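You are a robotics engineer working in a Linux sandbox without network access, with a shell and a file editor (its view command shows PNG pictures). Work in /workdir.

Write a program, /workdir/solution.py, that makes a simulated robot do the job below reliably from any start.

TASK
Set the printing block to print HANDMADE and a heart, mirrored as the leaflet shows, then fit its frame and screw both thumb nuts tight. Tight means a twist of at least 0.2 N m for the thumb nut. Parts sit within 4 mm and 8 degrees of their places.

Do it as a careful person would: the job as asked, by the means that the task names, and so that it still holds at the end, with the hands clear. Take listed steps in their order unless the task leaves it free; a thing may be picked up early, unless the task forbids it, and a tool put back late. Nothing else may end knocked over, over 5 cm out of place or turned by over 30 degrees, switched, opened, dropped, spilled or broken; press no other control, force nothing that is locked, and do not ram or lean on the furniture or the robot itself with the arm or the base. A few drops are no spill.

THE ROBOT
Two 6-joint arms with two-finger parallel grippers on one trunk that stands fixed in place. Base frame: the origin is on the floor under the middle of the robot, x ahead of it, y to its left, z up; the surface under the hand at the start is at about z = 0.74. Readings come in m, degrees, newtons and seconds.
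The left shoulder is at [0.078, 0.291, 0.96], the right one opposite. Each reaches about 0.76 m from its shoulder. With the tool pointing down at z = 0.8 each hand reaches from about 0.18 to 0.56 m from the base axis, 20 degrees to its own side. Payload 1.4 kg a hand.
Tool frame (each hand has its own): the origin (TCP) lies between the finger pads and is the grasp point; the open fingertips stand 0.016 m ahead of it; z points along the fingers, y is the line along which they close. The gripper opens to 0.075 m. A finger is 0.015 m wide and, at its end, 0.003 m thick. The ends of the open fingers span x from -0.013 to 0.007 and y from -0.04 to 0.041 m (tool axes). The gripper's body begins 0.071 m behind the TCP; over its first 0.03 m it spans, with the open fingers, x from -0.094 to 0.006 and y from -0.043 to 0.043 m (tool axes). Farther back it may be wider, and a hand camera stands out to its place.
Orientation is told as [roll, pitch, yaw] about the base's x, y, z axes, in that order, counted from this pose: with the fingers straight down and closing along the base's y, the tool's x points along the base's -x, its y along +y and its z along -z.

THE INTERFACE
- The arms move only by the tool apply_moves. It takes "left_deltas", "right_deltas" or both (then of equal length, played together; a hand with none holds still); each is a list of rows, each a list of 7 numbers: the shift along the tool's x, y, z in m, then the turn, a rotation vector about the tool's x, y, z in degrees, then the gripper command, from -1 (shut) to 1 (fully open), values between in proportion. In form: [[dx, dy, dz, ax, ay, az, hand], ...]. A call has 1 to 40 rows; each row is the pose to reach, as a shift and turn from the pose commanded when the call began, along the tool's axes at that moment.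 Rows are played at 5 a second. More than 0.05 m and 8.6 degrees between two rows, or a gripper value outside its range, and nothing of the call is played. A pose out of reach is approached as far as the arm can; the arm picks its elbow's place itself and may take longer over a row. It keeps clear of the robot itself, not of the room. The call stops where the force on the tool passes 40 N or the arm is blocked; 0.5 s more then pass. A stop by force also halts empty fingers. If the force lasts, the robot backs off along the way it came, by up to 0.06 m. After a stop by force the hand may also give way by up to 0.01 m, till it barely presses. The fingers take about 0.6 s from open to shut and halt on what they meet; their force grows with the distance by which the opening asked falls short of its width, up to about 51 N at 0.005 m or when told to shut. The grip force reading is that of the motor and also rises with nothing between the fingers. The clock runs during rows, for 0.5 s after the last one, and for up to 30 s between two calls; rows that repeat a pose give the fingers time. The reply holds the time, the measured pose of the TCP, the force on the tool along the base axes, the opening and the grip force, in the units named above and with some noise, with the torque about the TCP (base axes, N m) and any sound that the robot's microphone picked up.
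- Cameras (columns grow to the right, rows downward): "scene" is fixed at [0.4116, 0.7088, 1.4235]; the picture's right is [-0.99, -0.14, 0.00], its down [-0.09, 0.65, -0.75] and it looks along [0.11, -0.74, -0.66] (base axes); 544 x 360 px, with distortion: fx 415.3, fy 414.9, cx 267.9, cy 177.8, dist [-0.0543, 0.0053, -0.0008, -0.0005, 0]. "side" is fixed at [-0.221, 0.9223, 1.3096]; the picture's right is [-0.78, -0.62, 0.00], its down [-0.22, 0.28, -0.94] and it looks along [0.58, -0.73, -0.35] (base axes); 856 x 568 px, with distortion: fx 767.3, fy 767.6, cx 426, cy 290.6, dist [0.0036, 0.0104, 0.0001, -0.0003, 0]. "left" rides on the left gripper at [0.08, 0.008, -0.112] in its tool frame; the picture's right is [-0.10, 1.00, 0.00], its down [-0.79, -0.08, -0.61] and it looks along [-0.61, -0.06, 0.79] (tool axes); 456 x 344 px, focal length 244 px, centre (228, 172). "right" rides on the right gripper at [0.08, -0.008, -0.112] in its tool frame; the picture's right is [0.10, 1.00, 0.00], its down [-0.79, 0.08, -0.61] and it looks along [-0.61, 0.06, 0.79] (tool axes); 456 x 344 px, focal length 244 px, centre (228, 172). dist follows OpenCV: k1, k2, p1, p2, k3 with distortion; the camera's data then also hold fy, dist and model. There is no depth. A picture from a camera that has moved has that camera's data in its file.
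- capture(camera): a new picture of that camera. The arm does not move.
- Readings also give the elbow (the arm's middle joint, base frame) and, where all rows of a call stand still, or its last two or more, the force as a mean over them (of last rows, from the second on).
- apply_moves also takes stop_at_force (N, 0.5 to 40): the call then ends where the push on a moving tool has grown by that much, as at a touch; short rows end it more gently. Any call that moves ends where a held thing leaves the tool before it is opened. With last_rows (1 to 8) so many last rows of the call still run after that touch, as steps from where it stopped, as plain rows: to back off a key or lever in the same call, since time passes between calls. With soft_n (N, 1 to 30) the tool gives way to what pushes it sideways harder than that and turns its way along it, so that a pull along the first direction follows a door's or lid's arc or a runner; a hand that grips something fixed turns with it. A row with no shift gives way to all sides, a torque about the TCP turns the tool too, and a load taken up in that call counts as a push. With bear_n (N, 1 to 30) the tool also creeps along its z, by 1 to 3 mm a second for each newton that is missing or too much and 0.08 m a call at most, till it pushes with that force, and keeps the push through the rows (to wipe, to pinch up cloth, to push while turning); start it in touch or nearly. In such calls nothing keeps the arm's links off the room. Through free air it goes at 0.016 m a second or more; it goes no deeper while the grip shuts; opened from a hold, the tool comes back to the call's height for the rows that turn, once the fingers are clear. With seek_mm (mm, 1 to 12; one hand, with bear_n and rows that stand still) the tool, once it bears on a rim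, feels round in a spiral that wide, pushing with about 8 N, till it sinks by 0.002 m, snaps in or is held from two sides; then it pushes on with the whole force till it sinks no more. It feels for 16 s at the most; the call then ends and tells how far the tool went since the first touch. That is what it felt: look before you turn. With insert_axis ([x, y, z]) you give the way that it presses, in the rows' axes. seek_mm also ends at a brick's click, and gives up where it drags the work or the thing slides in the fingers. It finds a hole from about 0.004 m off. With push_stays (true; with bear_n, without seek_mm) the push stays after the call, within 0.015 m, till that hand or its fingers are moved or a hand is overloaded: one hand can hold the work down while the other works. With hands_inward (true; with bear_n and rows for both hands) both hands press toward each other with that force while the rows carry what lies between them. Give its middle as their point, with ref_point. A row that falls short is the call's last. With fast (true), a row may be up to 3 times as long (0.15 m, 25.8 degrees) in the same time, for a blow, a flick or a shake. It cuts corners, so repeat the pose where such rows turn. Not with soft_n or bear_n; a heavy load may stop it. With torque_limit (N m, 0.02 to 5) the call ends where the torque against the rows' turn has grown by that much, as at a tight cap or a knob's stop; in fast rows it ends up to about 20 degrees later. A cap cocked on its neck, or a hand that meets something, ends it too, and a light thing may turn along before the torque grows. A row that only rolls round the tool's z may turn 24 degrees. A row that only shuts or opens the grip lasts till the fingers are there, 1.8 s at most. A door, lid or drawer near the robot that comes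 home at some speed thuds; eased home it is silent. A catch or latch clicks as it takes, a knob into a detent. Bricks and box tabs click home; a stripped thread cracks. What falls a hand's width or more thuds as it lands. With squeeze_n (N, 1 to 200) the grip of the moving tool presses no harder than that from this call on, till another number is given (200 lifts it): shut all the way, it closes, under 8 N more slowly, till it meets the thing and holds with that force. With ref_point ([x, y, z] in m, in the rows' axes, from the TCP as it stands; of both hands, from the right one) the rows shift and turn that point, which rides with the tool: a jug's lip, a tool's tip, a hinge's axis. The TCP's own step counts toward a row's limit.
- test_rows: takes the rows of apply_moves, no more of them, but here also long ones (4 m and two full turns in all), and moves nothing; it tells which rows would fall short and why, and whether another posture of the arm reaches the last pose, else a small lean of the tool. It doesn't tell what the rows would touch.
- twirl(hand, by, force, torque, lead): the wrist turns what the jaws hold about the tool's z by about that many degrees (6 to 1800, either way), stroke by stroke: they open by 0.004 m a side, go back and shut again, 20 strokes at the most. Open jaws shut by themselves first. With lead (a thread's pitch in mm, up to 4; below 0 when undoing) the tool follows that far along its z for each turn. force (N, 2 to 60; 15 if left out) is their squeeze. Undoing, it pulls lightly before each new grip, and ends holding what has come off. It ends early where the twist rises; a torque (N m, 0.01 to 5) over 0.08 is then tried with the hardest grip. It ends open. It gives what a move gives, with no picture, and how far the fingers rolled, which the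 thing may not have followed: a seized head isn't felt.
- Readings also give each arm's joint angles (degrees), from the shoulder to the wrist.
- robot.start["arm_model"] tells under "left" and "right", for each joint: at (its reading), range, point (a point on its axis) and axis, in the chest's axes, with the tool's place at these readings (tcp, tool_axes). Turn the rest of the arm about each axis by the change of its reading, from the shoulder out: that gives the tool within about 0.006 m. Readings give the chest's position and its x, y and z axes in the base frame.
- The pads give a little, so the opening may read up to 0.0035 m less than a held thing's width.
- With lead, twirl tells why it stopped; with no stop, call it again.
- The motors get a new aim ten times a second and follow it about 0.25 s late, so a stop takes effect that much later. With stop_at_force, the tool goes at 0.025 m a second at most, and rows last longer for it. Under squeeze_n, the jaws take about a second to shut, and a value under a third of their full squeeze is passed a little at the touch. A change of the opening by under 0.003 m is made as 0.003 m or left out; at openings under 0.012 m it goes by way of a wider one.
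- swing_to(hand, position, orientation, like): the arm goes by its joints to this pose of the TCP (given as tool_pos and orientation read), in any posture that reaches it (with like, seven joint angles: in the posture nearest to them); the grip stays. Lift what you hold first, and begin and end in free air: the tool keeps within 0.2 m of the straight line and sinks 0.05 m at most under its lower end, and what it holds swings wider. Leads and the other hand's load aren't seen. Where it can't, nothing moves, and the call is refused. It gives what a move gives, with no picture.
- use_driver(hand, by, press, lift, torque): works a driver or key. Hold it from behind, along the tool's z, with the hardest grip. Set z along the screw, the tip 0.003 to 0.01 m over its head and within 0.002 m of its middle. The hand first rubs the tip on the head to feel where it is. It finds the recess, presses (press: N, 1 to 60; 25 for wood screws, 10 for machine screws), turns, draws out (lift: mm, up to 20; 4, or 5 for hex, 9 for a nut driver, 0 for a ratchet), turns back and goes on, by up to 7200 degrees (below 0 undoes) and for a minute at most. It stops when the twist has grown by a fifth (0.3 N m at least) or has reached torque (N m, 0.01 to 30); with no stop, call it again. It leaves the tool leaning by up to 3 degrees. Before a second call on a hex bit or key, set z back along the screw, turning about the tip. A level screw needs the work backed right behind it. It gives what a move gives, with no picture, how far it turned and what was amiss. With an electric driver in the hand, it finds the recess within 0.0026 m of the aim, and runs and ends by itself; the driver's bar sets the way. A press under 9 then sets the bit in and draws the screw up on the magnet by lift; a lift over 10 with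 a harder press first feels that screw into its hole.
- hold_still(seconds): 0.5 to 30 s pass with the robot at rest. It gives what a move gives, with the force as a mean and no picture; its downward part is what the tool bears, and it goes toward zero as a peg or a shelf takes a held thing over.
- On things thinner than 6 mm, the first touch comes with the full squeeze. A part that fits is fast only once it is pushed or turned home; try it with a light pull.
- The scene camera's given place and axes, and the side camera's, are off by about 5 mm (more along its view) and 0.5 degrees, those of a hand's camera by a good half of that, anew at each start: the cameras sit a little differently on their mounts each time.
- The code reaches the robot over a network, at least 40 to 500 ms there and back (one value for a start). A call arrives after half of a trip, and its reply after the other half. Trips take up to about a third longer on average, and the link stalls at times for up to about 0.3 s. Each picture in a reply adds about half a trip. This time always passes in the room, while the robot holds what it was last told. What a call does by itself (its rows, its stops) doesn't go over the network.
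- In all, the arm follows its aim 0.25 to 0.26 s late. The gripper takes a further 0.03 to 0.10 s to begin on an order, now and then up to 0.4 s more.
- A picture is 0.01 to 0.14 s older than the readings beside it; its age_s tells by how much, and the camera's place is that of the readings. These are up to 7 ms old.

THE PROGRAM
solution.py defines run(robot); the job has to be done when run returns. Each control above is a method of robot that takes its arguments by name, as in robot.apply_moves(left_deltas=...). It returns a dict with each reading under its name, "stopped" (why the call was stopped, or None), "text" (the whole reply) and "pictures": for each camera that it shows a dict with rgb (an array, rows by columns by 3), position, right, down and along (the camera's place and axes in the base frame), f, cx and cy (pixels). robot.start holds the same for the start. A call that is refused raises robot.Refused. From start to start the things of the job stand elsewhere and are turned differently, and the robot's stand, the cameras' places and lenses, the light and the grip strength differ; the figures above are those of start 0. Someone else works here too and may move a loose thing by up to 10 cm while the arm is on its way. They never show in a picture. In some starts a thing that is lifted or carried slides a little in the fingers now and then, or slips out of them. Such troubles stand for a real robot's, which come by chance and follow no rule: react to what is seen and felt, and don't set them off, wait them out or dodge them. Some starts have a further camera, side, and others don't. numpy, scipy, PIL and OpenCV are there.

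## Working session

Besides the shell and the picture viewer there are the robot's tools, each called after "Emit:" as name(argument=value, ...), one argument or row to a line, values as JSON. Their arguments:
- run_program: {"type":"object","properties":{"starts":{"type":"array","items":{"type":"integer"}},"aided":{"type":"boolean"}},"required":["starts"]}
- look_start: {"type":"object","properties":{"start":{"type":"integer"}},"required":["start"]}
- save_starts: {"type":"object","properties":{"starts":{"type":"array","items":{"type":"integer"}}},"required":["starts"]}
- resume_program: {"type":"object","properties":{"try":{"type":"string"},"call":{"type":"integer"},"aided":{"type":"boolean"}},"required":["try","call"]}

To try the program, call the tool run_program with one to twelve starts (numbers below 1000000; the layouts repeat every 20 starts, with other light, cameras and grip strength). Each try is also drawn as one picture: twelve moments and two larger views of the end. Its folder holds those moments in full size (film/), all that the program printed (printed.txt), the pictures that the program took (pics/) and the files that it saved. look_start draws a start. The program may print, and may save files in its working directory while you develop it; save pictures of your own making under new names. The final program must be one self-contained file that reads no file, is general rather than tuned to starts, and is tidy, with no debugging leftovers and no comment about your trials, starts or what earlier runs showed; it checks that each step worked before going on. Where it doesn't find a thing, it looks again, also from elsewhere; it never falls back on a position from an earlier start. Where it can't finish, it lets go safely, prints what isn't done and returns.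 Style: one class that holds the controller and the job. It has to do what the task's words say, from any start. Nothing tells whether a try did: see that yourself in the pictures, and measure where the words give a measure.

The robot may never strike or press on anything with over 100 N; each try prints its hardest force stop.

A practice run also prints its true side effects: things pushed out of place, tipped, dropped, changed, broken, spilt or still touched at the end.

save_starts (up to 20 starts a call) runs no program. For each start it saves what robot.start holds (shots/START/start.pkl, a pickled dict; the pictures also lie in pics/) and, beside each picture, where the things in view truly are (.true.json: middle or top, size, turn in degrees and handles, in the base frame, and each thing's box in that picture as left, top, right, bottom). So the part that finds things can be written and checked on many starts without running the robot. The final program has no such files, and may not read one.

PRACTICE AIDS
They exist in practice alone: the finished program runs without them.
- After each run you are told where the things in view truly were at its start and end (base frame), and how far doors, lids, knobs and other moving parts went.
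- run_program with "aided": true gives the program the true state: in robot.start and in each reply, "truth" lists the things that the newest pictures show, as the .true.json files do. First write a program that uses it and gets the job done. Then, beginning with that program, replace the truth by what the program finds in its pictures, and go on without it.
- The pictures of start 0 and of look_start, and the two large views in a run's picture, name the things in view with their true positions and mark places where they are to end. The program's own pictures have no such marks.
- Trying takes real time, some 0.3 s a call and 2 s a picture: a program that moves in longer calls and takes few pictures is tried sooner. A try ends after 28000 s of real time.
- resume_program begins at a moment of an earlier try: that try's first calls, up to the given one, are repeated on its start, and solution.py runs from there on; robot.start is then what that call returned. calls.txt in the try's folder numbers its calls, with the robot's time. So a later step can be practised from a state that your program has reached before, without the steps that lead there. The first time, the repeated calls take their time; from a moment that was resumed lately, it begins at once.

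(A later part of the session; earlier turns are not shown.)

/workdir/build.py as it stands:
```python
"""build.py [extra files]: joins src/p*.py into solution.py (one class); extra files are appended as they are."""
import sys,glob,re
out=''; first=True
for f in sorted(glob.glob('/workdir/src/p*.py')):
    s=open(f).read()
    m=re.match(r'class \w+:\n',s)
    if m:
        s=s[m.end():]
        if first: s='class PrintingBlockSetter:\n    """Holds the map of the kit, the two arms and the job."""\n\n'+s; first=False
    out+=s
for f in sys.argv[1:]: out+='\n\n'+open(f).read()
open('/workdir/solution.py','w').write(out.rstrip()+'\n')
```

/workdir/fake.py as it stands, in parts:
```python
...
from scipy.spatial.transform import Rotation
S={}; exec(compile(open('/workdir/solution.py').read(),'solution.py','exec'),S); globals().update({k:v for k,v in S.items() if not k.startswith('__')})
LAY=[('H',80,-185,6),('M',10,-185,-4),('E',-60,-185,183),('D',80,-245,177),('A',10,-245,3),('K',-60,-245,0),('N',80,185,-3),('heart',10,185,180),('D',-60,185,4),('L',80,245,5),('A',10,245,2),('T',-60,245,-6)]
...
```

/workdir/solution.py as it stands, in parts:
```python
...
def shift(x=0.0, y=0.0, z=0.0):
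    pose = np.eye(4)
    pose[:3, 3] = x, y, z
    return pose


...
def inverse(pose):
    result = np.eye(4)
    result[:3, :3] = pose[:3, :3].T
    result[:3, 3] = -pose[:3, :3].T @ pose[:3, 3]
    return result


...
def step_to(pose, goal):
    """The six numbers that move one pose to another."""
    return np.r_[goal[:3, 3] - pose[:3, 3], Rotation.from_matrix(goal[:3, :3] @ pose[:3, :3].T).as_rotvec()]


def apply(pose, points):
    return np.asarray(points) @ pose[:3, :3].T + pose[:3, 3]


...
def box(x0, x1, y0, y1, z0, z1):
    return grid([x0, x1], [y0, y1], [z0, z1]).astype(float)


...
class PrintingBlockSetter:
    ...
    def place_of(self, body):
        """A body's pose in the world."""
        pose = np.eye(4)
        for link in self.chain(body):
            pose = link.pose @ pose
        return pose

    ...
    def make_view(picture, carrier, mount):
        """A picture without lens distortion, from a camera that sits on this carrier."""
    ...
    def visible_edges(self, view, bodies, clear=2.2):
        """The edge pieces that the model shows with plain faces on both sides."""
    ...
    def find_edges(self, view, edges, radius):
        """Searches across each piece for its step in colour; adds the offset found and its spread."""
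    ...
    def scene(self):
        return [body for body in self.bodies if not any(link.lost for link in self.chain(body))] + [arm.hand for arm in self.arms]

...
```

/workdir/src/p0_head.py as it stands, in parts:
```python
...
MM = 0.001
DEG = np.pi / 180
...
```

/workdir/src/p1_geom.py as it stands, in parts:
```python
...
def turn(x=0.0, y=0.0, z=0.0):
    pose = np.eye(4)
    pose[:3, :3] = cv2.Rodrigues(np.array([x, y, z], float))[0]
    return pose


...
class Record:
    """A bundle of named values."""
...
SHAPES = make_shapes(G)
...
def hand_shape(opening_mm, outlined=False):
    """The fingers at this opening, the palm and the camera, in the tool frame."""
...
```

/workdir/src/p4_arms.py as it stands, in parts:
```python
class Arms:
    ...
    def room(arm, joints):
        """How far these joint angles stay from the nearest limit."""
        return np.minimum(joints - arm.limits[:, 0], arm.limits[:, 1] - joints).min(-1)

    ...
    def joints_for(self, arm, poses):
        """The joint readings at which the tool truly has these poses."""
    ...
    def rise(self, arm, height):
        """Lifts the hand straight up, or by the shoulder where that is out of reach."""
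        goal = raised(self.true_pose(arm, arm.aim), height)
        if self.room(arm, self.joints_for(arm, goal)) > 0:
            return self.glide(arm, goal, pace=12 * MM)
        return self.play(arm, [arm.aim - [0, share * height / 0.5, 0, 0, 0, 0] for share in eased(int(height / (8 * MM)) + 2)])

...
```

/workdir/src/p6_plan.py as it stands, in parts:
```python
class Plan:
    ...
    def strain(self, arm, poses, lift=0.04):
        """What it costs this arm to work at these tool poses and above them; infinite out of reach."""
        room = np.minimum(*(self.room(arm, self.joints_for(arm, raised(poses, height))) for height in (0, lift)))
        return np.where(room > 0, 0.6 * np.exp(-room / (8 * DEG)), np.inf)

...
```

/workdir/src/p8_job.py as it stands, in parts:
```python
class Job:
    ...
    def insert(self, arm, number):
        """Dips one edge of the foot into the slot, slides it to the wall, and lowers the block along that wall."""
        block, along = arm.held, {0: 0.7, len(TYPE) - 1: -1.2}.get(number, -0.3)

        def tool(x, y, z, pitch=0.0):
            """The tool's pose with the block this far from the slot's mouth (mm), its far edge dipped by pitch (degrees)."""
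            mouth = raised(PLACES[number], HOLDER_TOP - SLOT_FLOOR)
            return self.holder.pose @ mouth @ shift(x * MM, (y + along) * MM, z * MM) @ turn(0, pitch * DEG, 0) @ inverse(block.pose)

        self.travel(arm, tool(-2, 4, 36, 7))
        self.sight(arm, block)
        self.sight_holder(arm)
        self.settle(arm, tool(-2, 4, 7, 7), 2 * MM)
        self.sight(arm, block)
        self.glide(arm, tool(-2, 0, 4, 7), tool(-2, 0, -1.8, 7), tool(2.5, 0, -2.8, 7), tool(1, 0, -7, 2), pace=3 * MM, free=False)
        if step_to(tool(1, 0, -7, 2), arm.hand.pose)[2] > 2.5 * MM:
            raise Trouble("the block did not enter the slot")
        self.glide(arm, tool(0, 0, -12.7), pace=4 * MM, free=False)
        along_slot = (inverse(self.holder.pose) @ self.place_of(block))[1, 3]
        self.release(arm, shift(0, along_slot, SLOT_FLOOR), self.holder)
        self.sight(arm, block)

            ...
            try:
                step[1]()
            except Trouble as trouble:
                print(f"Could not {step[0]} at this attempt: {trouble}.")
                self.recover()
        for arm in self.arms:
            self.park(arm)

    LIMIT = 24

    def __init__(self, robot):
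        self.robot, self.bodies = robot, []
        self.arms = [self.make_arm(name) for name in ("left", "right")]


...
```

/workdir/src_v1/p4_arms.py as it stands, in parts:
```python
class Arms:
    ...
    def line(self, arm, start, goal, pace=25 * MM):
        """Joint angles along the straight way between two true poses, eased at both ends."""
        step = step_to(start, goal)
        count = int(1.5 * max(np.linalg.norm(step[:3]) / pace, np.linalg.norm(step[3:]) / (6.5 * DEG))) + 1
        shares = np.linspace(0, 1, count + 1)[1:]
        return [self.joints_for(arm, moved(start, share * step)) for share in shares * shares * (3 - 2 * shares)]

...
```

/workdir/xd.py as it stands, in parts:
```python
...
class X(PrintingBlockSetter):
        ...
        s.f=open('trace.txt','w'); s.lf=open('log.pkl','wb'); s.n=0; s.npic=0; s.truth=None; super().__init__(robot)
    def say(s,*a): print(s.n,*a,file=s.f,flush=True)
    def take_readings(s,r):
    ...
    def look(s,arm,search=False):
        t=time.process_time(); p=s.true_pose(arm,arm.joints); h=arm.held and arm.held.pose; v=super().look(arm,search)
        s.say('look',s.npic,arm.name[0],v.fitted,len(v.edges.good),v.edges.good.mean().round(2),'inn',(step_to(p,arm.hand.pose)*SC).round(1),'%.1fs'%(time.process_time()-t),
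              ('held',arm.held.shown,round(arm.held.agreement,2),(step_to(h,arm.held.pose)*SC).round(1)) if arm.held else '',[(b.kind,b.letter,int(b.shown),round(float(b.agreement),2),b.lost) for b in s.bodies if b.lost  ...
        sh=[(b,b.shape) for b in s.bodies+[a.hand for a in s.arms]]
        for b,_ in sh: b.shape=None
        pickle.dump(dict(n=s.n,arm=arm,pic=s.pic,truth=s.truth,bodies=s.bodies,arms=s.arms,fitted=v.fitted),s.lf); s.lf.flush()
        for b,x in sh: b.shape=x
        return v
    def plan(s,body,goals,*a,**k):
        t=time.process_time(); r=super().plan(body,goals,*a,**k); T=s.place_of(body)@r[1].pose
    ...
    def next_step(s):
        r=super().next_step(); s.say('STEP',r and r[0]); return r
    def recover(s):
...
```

```bash
cd /workdir && python3 - <<'E'
s=open('xd.py').read()
a=s.index("        sh=[(b,b.shape)"); b=s.index("        return v\n")
s=s[:a]+"        pickle.dump(dict(n=s.n,arm=arm.name,pic=s.pic,truth=s.truth,state=s.snap(),fitted=v.fitted),s.lf); s.lf.flush()\n"+s[b:]
s=s.replace("    def say(s,*a)","""    def snap(s):
        R=s.bodies+[a.hand for a in s.arms]+[s.scene_camera]+s.arms
        return [{k:(('ref',R.index(v)) if isinstance(v,Record) else v) for k,v in vars(r).items() if k!='shape'} for r in R]
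    def restore(s,state):
        R=[Record() for _ in state]
        for r,d in zip(R,state):
            vars(r).update({k:R[v[1]] if isinstance(v,tuple) and v[:1]==('ref',) else v for k,v in d.items()})
            if 'kind' in d: r.shape=SHAPES.get(r.kind)
        s.bodies,s.scene_camera,s.arms=R[:-5],R[-3],R[-2:]; s.board,s.holder,s.frame=s.bodies[:3]
        for a in s.arms: a.hand.shape=hand_shape(max(0,round(a.opening/MM)))
    def say(s,*a)""")
s=s.replace("r=super().next_step(); s.say","pickle.dump(dict(n=s.n,state=s.snap(),step=True),s.lf); r=super().next_step(); s.say")
open('xd.py','w').write(s)
E
python3 build.py xd.py && time OMP_NUM_THREADS=1 timeout 560 python3 fake.py 3 2>&1 | tail -40; grep -v '  move' tmp/fake/trace.txt | cut -c1-200 | head -60
```

```text
FAKE out of reach right [  27.   40.   74. -107.  -21. -118.]
FAKE out of reach right [  27.   39.   74. -107.  -21. -118.]
FAKE out of reach right [  27.   38.   74. -107.  -21. -118.]
FAKE out of reach right [  27.   38.   74. -107.  -21. -118.]
FAKE out of reach right [  27.   37.   74. -107.  -21. -118.]
FAKE out of reach right [  27.   37.   74. -107.  -21. -118.]
FAKE out of reach right [  27.   37.   74. -107.  -21. -118.]
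FAKE release block D at [ -54.9 -120.2   -0.5] drop -0.5 tilt 0.0
Could not set the D in place 7 at this attempt: a pose is out of reach.
FAKE release block D at [ -54.9 -119.8   -0.6] drop -0.6 tilt 0.1
Could not set the D in place 7 at this attempt: a pose is out of reach.
FAKE release block D at [ -55.  -119.7   -0.6] drop -0.6 tilt 0.1
Could not set the D in place 7 at this attempt: a pose is out of reach.
FAKE release block D at [ -54.8 -119.8   -0.7] drop -0.7 tilt 0.1
Could not set the D in place 7 at this attempt: a pose is out of reach.
FAKE release block D at [ -54.7 -120.3   -0.7] drop -0.7 tilt 0.1
Could not set the D in place 7 at this attempt: a pose is out of reach.
FAKE release block D at [ -55.3 -119.1   -0.7] drop -0.7 tilt 0.0
Could not set the D in place 7 at this attempt: a pose is out of reach.
FAKE release block D at [ -54.7 -120.4   -0.6] drop -0.6 tilt 0.1
Could not set the D in place 7 at this attempt: a pose is out of reach.
FAKE release block D at [ -55.2 -119.1   -0.7] drop -0.7 tilt 0.0
Could not set the D in place 7 at this attempt: a pose is out of reach.
FAKE release block D at [ -54.9 -119.8   -0.7] drop -0.7 tilt 0.1
Could not set the D in place 7 at this attempt: a pose is out of reach.
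FAKE release block D at [ -54.7 -120.4   -0.7] drop -0.7 tilt 0.0
Could not set the D in place 7 at this attempt: a pose is out of reach.
FAKE release block D at [ -55.2 -119.2   -0.7] drop -0.7 tilt 0.1
Could not set the D in place 7 at this attempt: a pose is out of reach.
FAKE release block D at [ -54.8 -120.1   -0.7] drop -0.7 tilt 0.1
Could not set the D in place 7 at this attempt: a pose is out of reach.
FAKE release block D at [ -55.5 -118.7   -0.7] drop -0.7 tilt 0.0
Could not set the D in place 7 at this attempt: a pose is out of reach.
FAKE release block D at [ -55.1 -119.6   -0.7] drop -0.7 tilt 0.1
Could not set the H in place 1 at this attempt: the block is not seen where it should be.
FAKE release block H at [ -0.  -63.3  12. ] drop 0.0 tilt 0.0
Could not set the D in place 7 at this attempt: a pose is out of reach.
FAKE release block D at [ -55.1 -119.4   -0.7] drop -0.7 tilt 0.1
calls 370 pics 114 cpu 373
FAKE end 370 calls 115 pics 439 s
3 look 1 l True 275 0.72 inn [11.7  2.5 11.3 -1.5 -2.5  0.8] 2.5s  
5 look 2 l True 244 0.78 inn [-0.3 -0.6  0.1 -0.   0.   0.1] 2.2s  [('frame', None, 56, 0.57, False)]
7 look 3 l True 183 0.83 inn [-0.6  0.6 -0.3  0.1  0.1 -0.1] 3.1s  
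10 look 4 r True 350 0.77 inn [ 2.3 10.4 -0.9 -0.3 -0.9  0.6] 2.0s  
12 look 5 r True 271 0.76 inn [ 1.7  1.  -0.5 -0.  -0.  -0. ] 2.0s  
14 look 6 r True 177 0.79 inn [ 0.4  0.7 -0.   0.2 -0.1  0. ] 3.1s  
14 STEP set the H in place 1
14 PLAN block H right psi 98 slant 25 None 0.1s
16 look 7 r True 309 0.89 inn [-0.2  0.2  0.2 -0.1  0.2  0.1] 0.7s  
18 look 8 r True 273 0.86 inn [-0.   0.1 -0.1 -0.   0.1 -0. ] 0.7s  
21 look 9 r True 248 0.83 inn [ 0.  -0.1  0.1  0.  -0.  -0.1] 0.7s  
24 look 10 r True 290 0.8 inn [-0.5 -0.2  0.2  0.   0.1  0. ] 1.4s ('held', 26, 0.88, array([-0. ,  0. , -0. , -0.1, -0.1,  0. ])) 
26 look 11 r True 265 0.83 inn [ 0.1 -0.  -0.1 -0.1 -0.  -0. ] 1.6s ('held', 27, 0.89, array([-0.,  0.,  0., -0., -0., -0.])) 
31 look 12 r True 292 0.81 inn [-0.  -0.   0.1  0.   0.1  0.1] 1.7s  [('frame', None, 102, 0.6, False)]
31 STEP set the A in place 2
31 PLAN block A left psi -86 slant 25 None 0.1s
34 look 13 l True 336 0.85 inn [-0.4 -0.9  0.5 -0.  -0.2  0.1] 0.9s  
36 look 14 l True 267 0.85 inn [ 0.1 -0.   0.2 -0.  -0.   0. ] 0.6s  
39 look 15 l True 221 0.81 inn [ 0.1  0.  -0.   0.  -0.  -0. ] 0.8s  [('holder', None, 7, 0.57, False)]
40 TROUBLE a pose is out of reach
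43 look 16 l True 299 0.87 inn [ 0.9  0.5  0.2  0.   0.  -0. ] 1.0s ('held', 27, 1.0, array([-0., -0., -0.,  0.,  0., -0.])) 
46 STEP set the A in place 2
46 PLAN block A left psi -88 slant 25 None 0.1s
48 look 17 l True 312 0.88 inn [ 0.   0.1  0.  -0.  -0.   0.1] 0.9s  
50 look 18 l True 240 0.92 inn [ 0.1 -0.1  0.1  0.   0.  -0.1] 0.8s  
53 look 19 l True 231 0.86 inn [ 0.1  0.2 -0.  -0.  -0.   0. ] 0.7s  
56 look 20 l True 234 0.81 inn [0.9 0.1 0.1 0.  0.1 0. ] 2.4s ('held', 25, 0.92, array([-0. , -0. , -0. , -0.1, -0. ,  0. ])) 
58 look 21 l True 203 0.8 inn [ 0.1 -0.   0.1 -0.  -0.  -0. ] 3.2s ('held', 23, 0.78, array([-0.,  0.,  0., -0., -0., -0.])) [('holder', None, 52, 0.6, False)]
63 look 22 l True 233 0.85 inn [ 0.2  0.2 -0.  -0.   0.   0. ] 2.5s  
63 STEP set the N in place 3
63 PLAN block N left psi -91 slant 25 None 0.1s
65 look 23 l True 248 0.93 inn [-0.1 -0.1 -0.   0.   0.   0. ] 0.8s  
67 look 24 l True 196 0.92 inn [ 0.1  0.   0.   0.  -0.   0. ] 0.7s  
70 look 25 l True 188 0.88 inn [-0.  -0.1  0.   0.  -0.   0. ] 0.7s  
73 look 26 l True 228 0.8 inn [ 0.1  0.1 -0.   0.   0.1 -0. ] 1.9s ('held', 21, 0.86, array([-0. ,  0. , -0. ,  0. , -0.1, -0. ])) 
75 look 27 l True 209 0.8 inn [ 0.  -0.   0.1 -0.   0.  -0. ] 2.1s ('held', 23, 0.83, array([ 0., -0., -0., -0.,  0., -0.])) 
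80 look 28 l True 256 0.8 inn [ 0.1  0.1  0.1  0.  -0.   0.1] 1.9s  
80 STEP set the D in place 4
80 PLAN block D left psi -84 slant 25 None 0.1s
82 look 29 l True 275 0.79 inn [-0.  -0.2  0.1  0.  -0.1 -0. ] 1.0s  [('frame', None, 90, 0.5, False)]
84 look 30 l True 243 0.74 inn [-0.   0.  -0.  -0.  -0.   0.1] 0.9s  [('frame', None, 88, 0.42, False)]
87 look 31 l True 192 0.74 inn [-0.1 -0.4 -0.   0.  -0.  -0. ] 0.8s  [('frame', None, 73, 0.4, False)]
90 look 32 l True 233 0.82 inn [ 0.1  0.1 -0.  -0.   0.   0. ] 1.5s ('held', 21, 0.9, array([-0., -0., -0., -0., -0.,  0.])) 
92 look 33 l True 231 0.8 inn [ 0.  -0.1 -0.   0.   0.   0. ] 1.6s ('held', 24, 0.75, array([ 0., -0.,  0., -0.,  0., -0.])) 
97 look 34 l True 271 0.79 inn [ 0.1 -0.   0.  -0.   0.   0. ] 1.5s  
97 STEP set the M in place 5
97 PLAN block M right psi 88 slant 25 None 0.1s
100 look 35 r True 367 0.8 inn [ 0.1  0.1  0.  -0.  -0.  -0. ] 1.1s  [('block', 'N', 12, 0.5, False), ('block', 'D', 7, 0.43, False)]
102 look 36 r True 304 0.75 inn [-0.2  0.5  0.1  0.  -0.   0. ] 1.2s  [('block', 'H', 12, 0.58, False), ('block', 'A', 6, 0.0, False), ('block', 'N', 6, 0.33, False)]
105 look 37 r True 258 0.74 inn [ 0.2 -0.4 -0.1 -0.   0.  -0. ] 0.8s  [('frame', None, 65, 0.49, False)]
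108 look 38 r True 267 0.8 inn [-0.3  0.  -0.1 -0.   0.1  0. ] 2.0s ('held', 26, 0.92, array([-0. ,  0. , -0. ,  0. , -0.1,  0. ])) [('block', 'A', 13, 0.54, False), ('block', 'N', 13, 0.54, False)]
110 look 39 r True 261 0.83 inn [ 0.2 -0.2  0.  -0.  -0.  -0. ] 2.2s ('held', 24, 0.96, array([-0. , -0. , -0. , -0. , -0.1,  0. ])) [('block', 'N', 13, 0.54, False)]
115 look 40 r True 269 0.82 inn [-0.1 -0.   0.1  0.   0.1  0. ] 2.3s  [('block', 'H', 5, 0.4, False), ('block', 'N', 5, 0.4, False)]
115 STEP set the A in place 6
115 PLAN block A right psi 95 slant 25 None 0.1s
117 look 41 r True 326 0.75 inn [ 0.1  0.1  0.   0.   0.  -0. ] 1.3s  [('frame', None, 86, 0.59, False), ('block', 'A', 6, 0.0, False), ('block', 'N', 6, 0.33, False), ('block', 'D', 6, 0.33, False)]
119 look 42 r True 235 0.77 inn [-0. -0. -0. -0.  0.  0.] 0.7s  [('frame', None, 63, 0.59, False)]
122 look 43 r True 218 0.75 inn [ 0.   0.1  0.   0.  -0.  -0.1] 0.8s  [('holder', None, 6, 0.5, False), ('frame', None, 77, 0.57, False)]
125 look 44 r True 249 0.81 inn [-0.1 -0.2  0.  -0.  -0.  -0. ] 1.7s ('held', 26, 0.85, array([-0., -0.,  0., -0., -0., -0.])) [('block', 'N', 7, 0.57, False)]
127 look 45 r True 240 0.85 inn [-0.1  0.   0.   0.1  0.   0. ] 1.9s ('held', 23, 0.91, array([-0., -0.,  0., -0., -0., -0.])) [('block', 'N', 7, 0.57, False)]
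real	6m13.159s
user	5m46.385s
sys	0m26.614s
```

```bash
cd /workdir && python3 - <<'E'
def sub(f,a,b):
    s=open(f).read(); assert a in s,(f,a); open(f,'w').write(s.replace(a,b))
f='src/p8_job.py'
sub(f,"its far edge dipped by pitch","its near edge dipped by pitch")
sub(f,"turn(0, pitch * DEG, 0)","turn(0, -pitch * DEG, 0)")
sub(f,"tool(-2,","tool(2,"); sub(f,"tool(2.5, 0,","tool(-2.5, 0,"); sub(f,"tool(1, 0,","tool(-1, 0,")
sub('src/p6_plan.py',"return np.where(room > 0, 0.6 * np.exp(-room / (8 * DEG)), np.inf)","return np.where(room > 4 * DEG, 1.5 * np.exp(-room / (8 * DEG)), np.inf)")
sub('src/p4_arms.py',"if self.room(arm, self.joints_for(arm, goal)) > 0:","if self.room(arm, self.joints_for(arm, goal)) > DEG:")
sub(f,"LIMIT = 24","LIMIT = 16")
E
python3 build.py xd.py
```

```text
(no output)
```

Emit:
run_program(
  starts=[3],
  aided=true,
)

```text
start 3: the program crashed; ended at 405 s after 210 calls; force stops 0; side effects: type a0 is still touched; type h is still touched; picture: runs/009_start3/film.png
truly, at the start (base frame, m): type holder middle [0.474, 0.006, 0.768], turned -88.0 degrees; letter h block middle [0.559, -0.176, 0.766], turned -82.0 degrees; letter a block middle [0.476, 0.252, 0.766], turned -86.0 degrees; letter n block middle [0.548, 0.194, 0.766], turned -91.0 degrees; letter d block middle [0.408, 0.19, 0.766], turned -84.0 degrees; letter m block middle [0.489, -0.178, 0.766], turned -92.0 degrees; letter a block middle [0.491, -0.238, 0.766], turned -85.0 degrees; letter d block middle [0.561, -0.236, 0.766], turned 89.0 degrees; letter e block middle [0.419, -0.18, 0.766], turned 95.0 degrees; heart block middle [0.478, 0.192, 0.766], turned 92.0 degrees; locking frame middle [0.608, 0.01, 0.763], turned -88.0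 degrees; thumb nut middle [0.399, 0.048, 0.754], turned -88.0 degrees; thumb nut middle [0.402, -0.04, 0.754], turned -88.0 degrees; letter t block middle [0.407, 0.25, 0.766], turned -94.0 degrees; letter l block middle [0.546, 0.254, 0.766], turned -83.0 degrees; letter k block middle [0.421, -0.24, 0.766], turned -88.0 degrees
truly, at the end (base frame, m): type holder middle [0.473, 0.006, 0.768], turned -88.0 degrees; letter h block middle [0.422, -0.081, 0.786], turned -89.0 degrees; letter a block middle [0.422, -0.064, 0.785], turned -89.0 degrees; letter n block middle [0.548, 0.194, 0.766], turned -91.0 degrees; letter d block middle [0.408, 0.19, 0.766], turned -84.0 degrees; letter m block middle [0.489, -0.178, 0.766], turned -92.0 degrees; letter a block middle [0.491, -0.238, 0.766], turned -85.0 degrees; letter d block middle [0.561, -0.236, 0.766], turned 89.0 degrees; letter e block middle [0.419, -0.18, 0.766], turned 95.0 degrees; heart block middle [0.478, 0.192, 0.766], turned 92.0 degrees; locking frame middle [0.608, 0.01, 0.763], turned -88.0 degrees; thumb nut middle [0.399, 0.048, 0.754], turned -88.0 degrees; thumb nut middle [0.402, -0.04, 0.754], turned -88.0 degrees; printing project board middle [0.519, 0.008, 0.751], turned -88.0 degrees; letter k block middle [0.421, -0.24, 0.766], turned -88.0 degrees; letter t block middle [0.407, 0.249, 0.766], turned -94.0 degrees
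lock did not enter the slot.
Could not set the A in place 2 at this attempt: the block did not enter the slot.
Could not set the A in place 2 at this attempt: the block did not enter the slot.
Could not set the A in place 2 at this attempt: the block did not enter the slot.
Could not set the A in place 2 at this attempt: the block did not enter the slot.
Could not set the A in place 2 at this attempt: the block did not enter the slot.
Could not set the H in place 1 at this attempt: the block is not seen where it should be.
calls 210 pics 70 cpu 44
Traceback (most recent call last):
  File "solution.py", line 1260, in run
    step[1]()
    ~~~~~~~^^
  File "solution.py", line 1249, in <lambda>
    return f"set the {TYPE[number]} in place {number + 1}", lambda: self.set_block(number)
                                                                    ~~~~~~~~~~~~~~^^^^^^^^
  File "solution.py", line 1207, in set_block
    self.insert(arm, number)
    ~~~~~~~~~~~^^^^^^^^^^^^^
  File "solution.py", line 1219, in insert
    self.sight(arm, block)
    ~~~~~~~~~~^^^^^^^^^^^^
  File "solution.py", line 1118, in sight
    raise Trouble(f"the {body.kind} is not seen where it should be")
<run_path>.Trouble: the block is not seen where it should be

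During handling of the above exception, another exception occurred:

Traceback (most recent call last):
  File "solution.py", line 1318, in run
    try: s.run()
         ~~~~~^^
  File "solution.py", line 1263, in run
    self.recover()
    ~~~~~~~~~~~~^^
  File "solution.py", line 1314, in recover
    s.say('TROUBLE',sys.exc_info()[1]); super().recover()
                                        ~~~~~~~~~~~~~~~^^
  File "solution.py", line 1241, in recover
    self.put_down(arm, min(spots, key=lambda spot: np.linalg.norm(step_to(self.place_of(arm.held), spot) * [1, 1, 1, 0.1, 0.1, 0.1])))
    ~~~~~~~~~~~~~^^^^^^^^^^^^^^^^^^^^^^^^^^^^^^^^^^^^^^^^^^^^^^^^^^^^^^^^^^^^^^^^^^^^^^^^^^^^^^^^^^^^^^^^^^^^^^^^^^^^^^^^^^^^^^^^^^^^^
  File "solution.py", line 1142, in put_down
    self.sight(arm, body, search=True)
    ~~~~~~~~~~^^^^^^^^^^^^^^^^^^^^^^^^
  File "solution.py", line 1118, in sight
    raise Trouble(f"the {body.kind} is not seen where it should be")
<run_path>.Trouble: the block is not seen where it should be
```

```bash
cd /workdir && ls runs/009_start3 && cut -c1-230 runs/009_start3/trace.txt | sed -n 14,75p
```

```text
calls.txt
film
film.png
log.pkl
pics
printed.txt
solution.py
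trace.txt
14 look 6 r True 184 0.91 inn [ 1.8  0.5 -0.  -0.5  0.2 -0.1] 1.0s  
14 STEP set the H in place 1
14 PLAN block H right psi 97 slant 25 None 0.1s
15   move r 26 t40 miss [ 1.4  0.4  0.3  0.  -0.4 -0.1] open 32.2 F [-4.  0.  1.]  
16 look 7 r True 292 0.66 inn [ 2.4  0.8 -1.3 -0.7 -0.8 -0.1] 0.8s  
17   move r 5 t44 miss [-0.5 -0.2 -0.7 -0.   0.2 -0.2] open 32.2 F [-10.  -1.   1.]  
18 look 8 r True 266 0.75 inn [-0.1 -0.3 -0.3 -0.  -0.1 -0.1] 0.2s  [('block', 'H', 40, 0.53, False)]
19   move r 2 t45 miss [-1.   0.   0.5 -0.   0.  -0.1] open 32.2 F [-1.  0.  1.]  
20   move r 2 t48 miss [ 2.   1.2 -0.6  0.3 -0.2  0. ] open 17.6 F [-3. -1.  2.]  
21 look 9 r True 236 0.73 inn [ 0.5 -0.4 -0.1 -0.  -0.  -0.1] 0.6s  [('block', 'A', 30, 0.57, False), ('block', 'E', 27, 0.52, False), ('block', 'M', 36, 0.58, False), ('block', 'D', 30, 0.53, False)]
22   move r 6 t51 miss [-0.5  0.9 -0.4  0.2  0.1  0.1] open 17.6 F [ 1.  0. -3.]  
23   move r 10 t54 miss [ 0.6 -0.8 -0.5 -0.3 -0.2  0.3] open 17.6 F [ 7.  3. -1.]  
24 look 10 r True 283 0.81 inn [ 0.8  1.6 -3.8 -0.4  0.1  0.2] 0.5s ('held', 28, 0.68, array([-0.3, -0.2,  0.2, -0.1, -2.5,  0.2])) [('nut', None, 30, 0.5, False)]
25   move r 5 t56 miss [-1.3 -1.4 -1.3 -0.2  0.4  0.2] open 17.6 F [-4. -3.  1.]  
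26   move r 2 t58 miss [-0.4 -0.7 -2.  -0.   0.2 -0.3] open 17.6 F [-1.  0.  0.]  
27   move r 2 t59 miss [-0.4 -0.4 -1.8 -0.2  0.1 -0.3] open 17.6 F [-2. -1. -2.]  
28 look 11 r True 274 0.85 inn [-0.4 -0.4 -0.9 -0.1  0.1 -0. ] 0.4s ('held', 28, 0.68, array([ 0. , -0.1, -0.2,  0.1, -0.1,  0.1])) [('nut', None, 28, 0.57, False), ('nut', None, 30, 0.53, False)]
29   move r 20 t65 miss [ 1.8  2.1  5.3  0.7 -0.8 -0. ] open 17.6 F [-7. -2.  4.]  
29 TROUBLE the block did not enter the slot
30   move r 6 t67 miss [ 0.6  1.7  2.2  0.5 -0.4  0. ] open 17.6 F [ 0.  1. -3.]  
31   move r 6 t69 miss [-0.3  0.3  1.3  0.1 -0.2  0.3] open 17.6 F [-2. -2.  2.]  
32 look 12 r True 249 0.88 inn [-0.4 -0.2 -1.  -0.1  0.1  0. ] 0.5s ('held', 29, 0.69, array([ 0.1, -0.1, -0.4,  0.1, -0.2,  0.2])) [('nut', None, 15, 0.53, False)]
33   move r 5 t72 miss [ 0.5 -0.5  0.8 -0.1 -0.2  0. ] open 17.6 F [-1. -0.  6.]  
34   move r 2 t74 miss [ 1.  -0.5  0.1 -0.1 -0.2  0.1] open 31.6 F [-2. -1.  2.]  
35   move r 6 t76 miss [ 1.   0.6  1.  -0.2 -0.2  0.2] open 31.6 F [ 0.  0. -3.]  
35 STEP set the H in place 1
35 PLAN block H left psi -88 slant 25 None 0.1s
36   move r 25 t82 miss [-1.  -0.7  0.5 -0.  -0.   0.1] open 31.6 F [ 2. -1. -0.]  
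37   move l 31 t89 miss [-0.5  0.7 -0.6  0.1  0.2  0. ] open 31.5 F [-4.  5.  1.]  
38 look 13 l True 233 0.79 inn [ 3.5  1.7 -2.6  0.6 -0.3  0.2] 1.2s  
39   move l 5 t92 miss [-0.4  1.5 -2.1  0.2  0.1  0. ] open 31.5 F [-6.  7.  1.]  
40   move l 2 t94 miss [ 0.8 -0.3 -0.7 -0.  -0.2 -0.1] open 31.5 F [-6.  5.  2.]  
41 look 14 l True 213 0.72 inn [ 0.1 -0.3 -0.1  0.1  0.1  0. ] 0.4s  [('block', 'E', 27, 0.56, False), ('block', 'H', 34, 0.56, False)]
42   move l 2 t96 miss [-0.2  1.3  0.2  0.1 -0.  -0.1] open 31.5 F [ 0. -0.  2.]  
43   move l 2 t97 miss [-0.2  0.8  0.  -0.  -0.  -0.1] open 31.5 F [-3.  2.  2.]  
44   move l 2 t99 miss [ 1.6 -1.2 -1.  -0.3 -0.4  0.5] open 17.6 F [ 5. -3.  2.]  
45 look 15 l True 187 0.73 inn [-0.  -0.3 -0.1 -0.   0.1 -0.1] 0.4s  [('block', 'E', 16, 0.56, False), ('block', 'H', 19, 0.58, False)]
46   move l 6 t102 miss [ 0.6 -0.8  0.6  0.1  0.   0.3] open 17.6 F [-0.  0. -3.]  
47   move l 5 t104 miss [ 1.6 -0.4  0.5  0.1 -0.1  0.1] open 17.4 F [ 3. -2. -3.]  
48 look 16 l True 243 0.8 inn [-0.7 -0.2  0.1 -0.1  0.1 -0. ] 0.4s ('held', 31, 0.74, array([-0.7,  0.1,  1.3,  0.2, -4.7,  0.3])) 
49   move l 5 t107 miss [-0.3 -0.1  0.8 -0.1 -0.1  0. ] open 17.4 F [-7.  7.  1.]  
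50 look 17 l True 220 0.88 inn [ 1.2  0.8  0.5 -0.  -0.   0.1] 0.1s ('held', 26, 0.77, array([-0. ,  0. ,  0. , -0. , -0. , -0.1])) 
51   move l 20 t112 miss [ 2.3 -1.1  5.6 -0.3 -0.8  0. ] open 17.5 F [-8.  6.  8.]  
51 TROUBLE the block did not enter the slot
52   move l 6 t114 miss [ 0.  -0.2 -0.8 -0.  -0.1 -0.1] open 17.5 F [ 0. -1. -3.]  
53   move l 6 t116 miss [-1.6  0.3 -1.1  0.2  0.3  0.3] open 17.5 F [-7.  7.  1.]  
54 look 18 l True 222 0.81 inn [-1.6 -1.1 -0.2  0.   0.  -0.2] 0.8s ('held', 34, 0.71, array([-0. ,  0. , -0. ,  0. , -0. ,  0.1])) 
55   move l 5 t120 miss [-0.5 -0.6  1.8 -0.1  0.   0.2] open 17.5 F [1. 1. 7.]  
56   move l 2 t121 miss [-0.1 -0.6  0.3 -0.2 -0.1  0.2] open 31.5 F [-1.  0.  3.]  
57   move l 6 t123 miss [ 0.8 -0.2  1.2 -0.1  0.   0.3] open 31.5 F [ 6. -6. -1.]  
57 STEP set the H in place 1
57 PLAN block H left psi -88 slant 25 None 0.1s
58   move l 3 t125 miss [-0.9 -0.2  0.1  0.   0.1 -0.2] open 31.5 F [ 7. -6. -2.]  
59 look 19 l True 235 0.81 inn [ 0.3  0.2 -0.8  0.   0.1  0. ] 0.6s  
60   move l 5 t128 miss [-0.  -0.5  0.7 -0.2 -0.1 -0.4] open 31.5 F [0. 0. 3.]  
61 look 20 l True 215 0.74 inn [ 0.4 -0.1  0.9 -0.  -0.1  0.1] 0.2s  [('block', 'H', 36, 0.58, False)]
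62   move l 2 t130 miss [-0.2 -0.8  0.3 -0.1  0.2 -0.1] open 31.5 F [-0. -1.  2.]  
63   move l 2 t132 miss [-0.4 -0.1 -1.2 -0.1  0.2  0.1] open 17.6 F [-3.  3.  0.]  
64 look 21 l True 184 0.78 inn [ 0.1  0.1 -0.3  0.1  0.1 -0. ] 0.4s  [('block', 'E', 19, 0.53, False), ('block', 'H', 18, 0.5, False)]
65   move l 6 t135 miss [ 0.9 -0.2 -0.9  0.   0.   0.1] open 17.6 F [-1. -0. -2.]  
66   move l 5 t137 miss [ 1.2  1.2 -0.  -0.1  0.1  0.1] open 17.6 F [-8.  6. -2.]  
67 look 22 l True 238 0.84 inn [-0.3  0.2  0.5 -0.   0.1  0.1] 0.2s ('held', 26, 0.65, array([-0.1,  0. ,  0. ,  0.1,  0.1, -0. ])) [('nut', None, 31, 0.58, False)]
```

View /workdir/runs/009_start3/film.png

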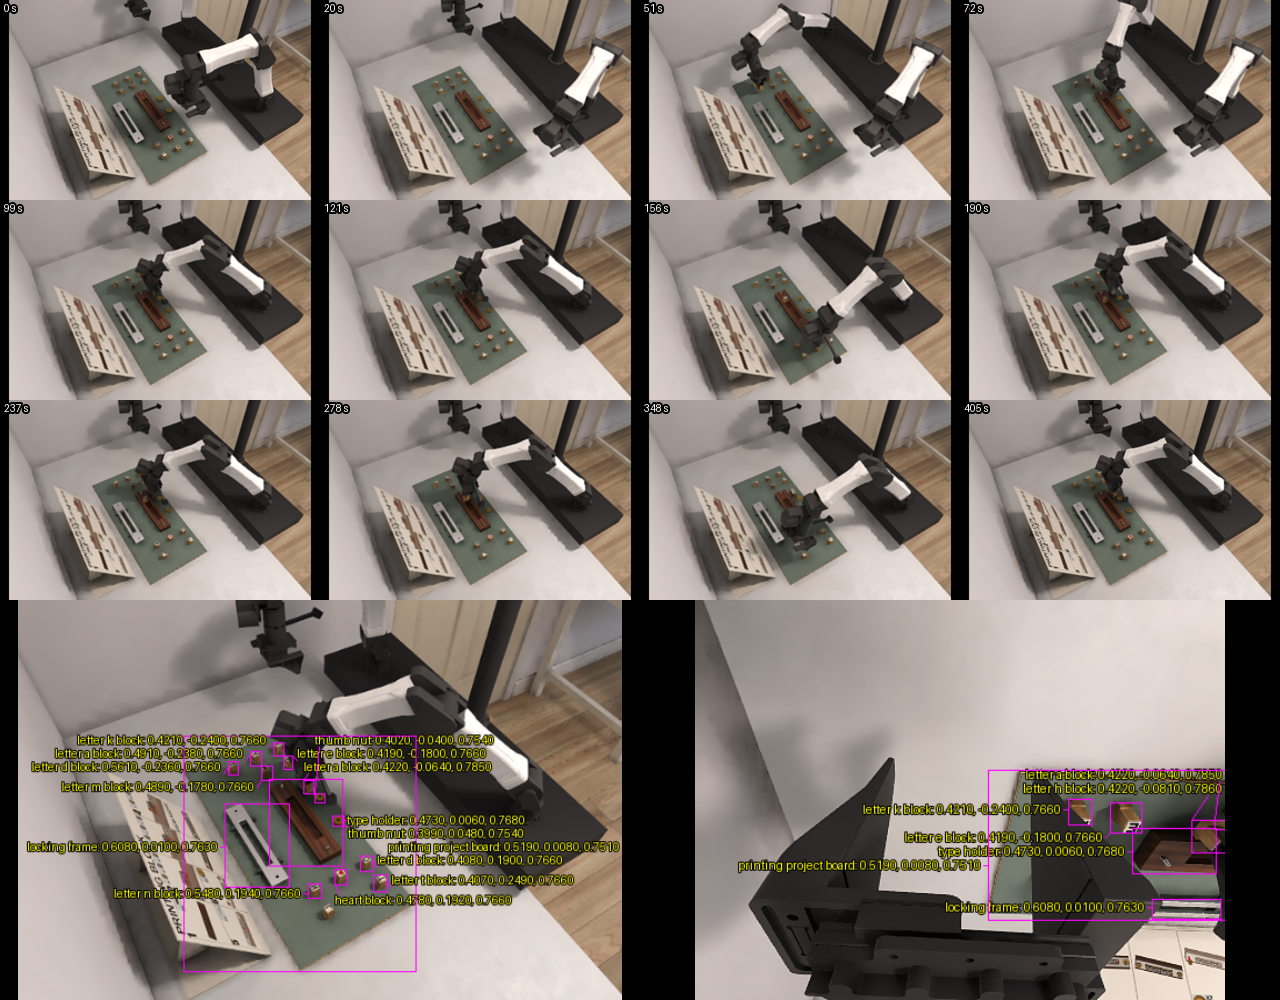

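```bash
cd /workdir && ls -l --time-style=full-iso runs/009_start3 runs/009_start3/pics | sed -n '1,14p;$p' | cut -c25-; cat > an.py <<'E'
"""an.py: helpers for reading a try's log"""
import sys,io,builtins
exec(open('/workdir/solution.py').read())
np.set_printoptions(precision=1,suppress=True,linewidth=220,legacy='1.25')
def load(run):
    f=open(f'/workdir/runs/{run}/log.pkl','rb'); out=[]
    while True:
        try: out.append(pickle.load(f))
        except EOFError: return out
def at(e):
    s=object.__new__(X); s.f=sys.stdout; s.n=0; s.restore(e['state']); return s
def view_of(s,e):
    arm=s.arms[e['arm']=='right']; return s.make_view(e['pic'],arm.hand,arm.mount)
def overlay(s,e,sc=3):
    v=view_of(s,e); B=s.scene(); E=s.visible_edges(v,B); s.find_edges(v,E,3)
    im=cv2.resize(v.rgb.clip(0,255).astype(np.uint8)[...,::-1],None,fx=sc,fy=sc,interpolation=cv2.INTER_CUBIC)
    for m,a,f,r in zip(E.middle,E.along,E.found,E.offset):
        c=(255,0,0) if not f else (0,255,0) if abs(r)<0.8 else (0,0,255)
        cv2.line(im,tuple((((m-a*0.3+0.5)*sc-0.5)*16).round().astype(int)),tuple((((m+a*0.3+0.5)*sc-0.5)*16).round().astype(int)),c,1,cv2.LINE_AA,4)
    return im
def sheet(run,looks,box=(120,70,340,260),sc=3,cols=2,out='/workdir/tmp/o.png',raw=False):
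    L=[e for e in load(run) if 'pic' in e]; ims=[]
    for k in looks:
        e=L[k-1]; im=cv2.resize(e['pic']['rgb'][...,::-1],None,fx=sc,fy=sc,interpolation=cv2.INTER_CUBIC) if raw else overlay(at(e),e,sc)
        im=im[box[1]*sc:box[3]*sc,box[0]*sc:box[2]*sc].copy(); cv2.putText(im,str(k),(4,18),0,0.6,(0,255,255),2); ims.append(im)
    while len(ims)%cols: ims.append(ims[0]*0)
    cv2.imwrite(out,np.vstack([np.hstack(ims[i:i+cols]) for i in range(0,len(ims),cols)]))
E
cat > t12.py <<'E'
exec(open('an.py').read())
L=[e for e in load('009_start3') if 'pic' in e]
print(L[10]['truth'][:2])
for k,e in enumerate(L[:40],1):
    s=at(e); arm=s.arms[e['arm']=='right']
    if arm.held:
        T=e['truth']['things'] if isinstance(e['truth'],dict) else e['truth']
        h=[t for t in T if t['name']=='type holder'][0]; W=shift(*h['centre'][:2])@turn(0,0,(h['yaw']+90)*DEG)
        P=inverse(s.holder.pose)@s.place_of(arm.held); mine=apply(P,[0,0,.018])
        t=min([t for t in T if 'block' in t['name']],key=lambda t:np.linalg.norm(apply(inverse(W),np.array(t['centre'])-[0,0,.748])-mine))
        print(k,t['name'],'mine',mine*1e3,step_to(np.eye(4),P)[3:]/DEG,'true-mine',(apply(inverse(W),np.array(t['centre'])-[0,0,.748])-mine)*1e3,t['yaw']-h['yaw'],t.get('size'))
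sheet('009_start3',[9,11,15,17])
E
python3 t12.py
```

```text
     4604 1970-01-01 00:00:00.000000000 +0000 calls.txt
     4096 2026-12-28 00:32:20.510134707 +0000 film
  1447230 1970-01-01 00:00:00.000000000 +0000 film.png
 35446499 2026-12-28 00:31:54.958133485 +0000 log.pkl
     4096 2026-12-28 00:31:53.731541660 +0000 pics
     2635 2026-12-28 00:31:54.962133485 +0000 printed.txt
    74625 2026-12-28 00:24:49.926102362 +0000 solution.py
    22093 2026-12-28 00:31:54.958133485 +0000 trace.txt



    197 1970-01-01 00:00:00.000000000 +0000 000_left.json
 223212 1970-01-01 00:00:00.000000000 +0000 247_left.png
[{'name': 'type holder', 'centre': [0.474, 0.006, 0.768], 'size': [0.256, 0.06, 0.039], 'yaw': -88.0, 'tilt': 0, 'foot_top_z': [0.748, 0.787]}, {'name': 'letter h block', 'centre': [0.474, -0.054, 0.794], 'size': [0.016, 0.024, 0.036], 'yaw': -90.0, 'tilt': 8, 'foot_top_z': [0.774, 0.813]}]
10 letter h block mine [  1.3 -59.2  73.6] [ 1.9 -6.9  0.5] true-mine [-1.4  0.1 -0.6] -1.0 [0.016, 0.024, 0.036]
11 letter h block mine [ -1.1 -60.5  46.4] [-0.1 -6.9 -0.4] true-mine [-1.   0.5 -0.4] -2.0 [0.016, 0.024, 0.036]
12 letter h block mine [-56.1 -80.9  38.6] [ 0.2 -0.1 -0. ] true-mine [-0.7  0.8 -0.6] -1.0 [0.016, 0.024, 0.036]
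16 letter h block mine [  0.8 -59.5  77.3] [-4.6 -7.1 -0.7] true-mine [-0.9 -0.5 -2.3] 0.0 [0.016, 0.024, 0.036]
17 letter h block mine [  0.8 -58.5  49.9] [-0.1 -7.1  0.2] true-mine [-0.8  0.5 -1.9] 1.0 [0.016, 0.024, 0.036]
18 letter h block mine [-58.3 -80.8  36.5] [0.2 0.3 0. ] true-mine [-0.6 -0.2 -1.5] 1.0 [0.016, 0.024, 0.036]
22 letter h block mine [  0.9 -58.   78.2] [ 0.  -6.7  0.2] true-mine [-0.9 -0.1 -0.2] 0.0 [0.016, 0.024, 0.036]
23 letter h block mine [  1.6 -56.7  49. ] [ 0.4 -7.1  0.2] true-mine [-0.6  0.7  0. ] 0.0 [0.016, 0.024, 0.036]
28 letter a block mine [  0.2 -43.4  78.5] [-0.5 -7.3  0.3] true-mine [0.3 1.3 0.5] 0.0 [0.016, 0.024, 0.036]
29 letter a block mine [  0.3 -43.5  49.5] [-0.2 -7.   0.2] true-mine [0.2 1.4 0.5] 0.0 [0.016, 0.024, 0.036]
30 letter a block mine [-57.3 -80.7  36.9] [ 0.3  0.  -0.3] true-mine [-0.5  1.6  0.1] -1.0 [0.016, 0.024, 0.036]
34 letter a block mine [  1.2 -43.3  77.2] [ 0.2 -6.8  0.3] true-mine [ 0.3  0.2 -0.2] 0.0 [0.016, 0.024, 0.036]
35 letter a block mine [  0.1 -44.   49.3] [ 0.2 -7.2  0.1] true-mine [ 0.4  0.9 -0.3] 0.0 [0.016, 0.024, 0.036]
36 letter a block mine [-57.  -80.2  37.4] [ 0.4 -0.   0. ] true-mine [ 0.2  1.1 -0.4] -1.0 [0.016, 0.024, 0.036]
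40 letter a block mine [  0.4 -43.3  78.6] [ 0.5 -7.5 -0.1] true-mine [ 0.1  0.2 -0.6] -1.0 [0.016, 0.024, 0.036]
```

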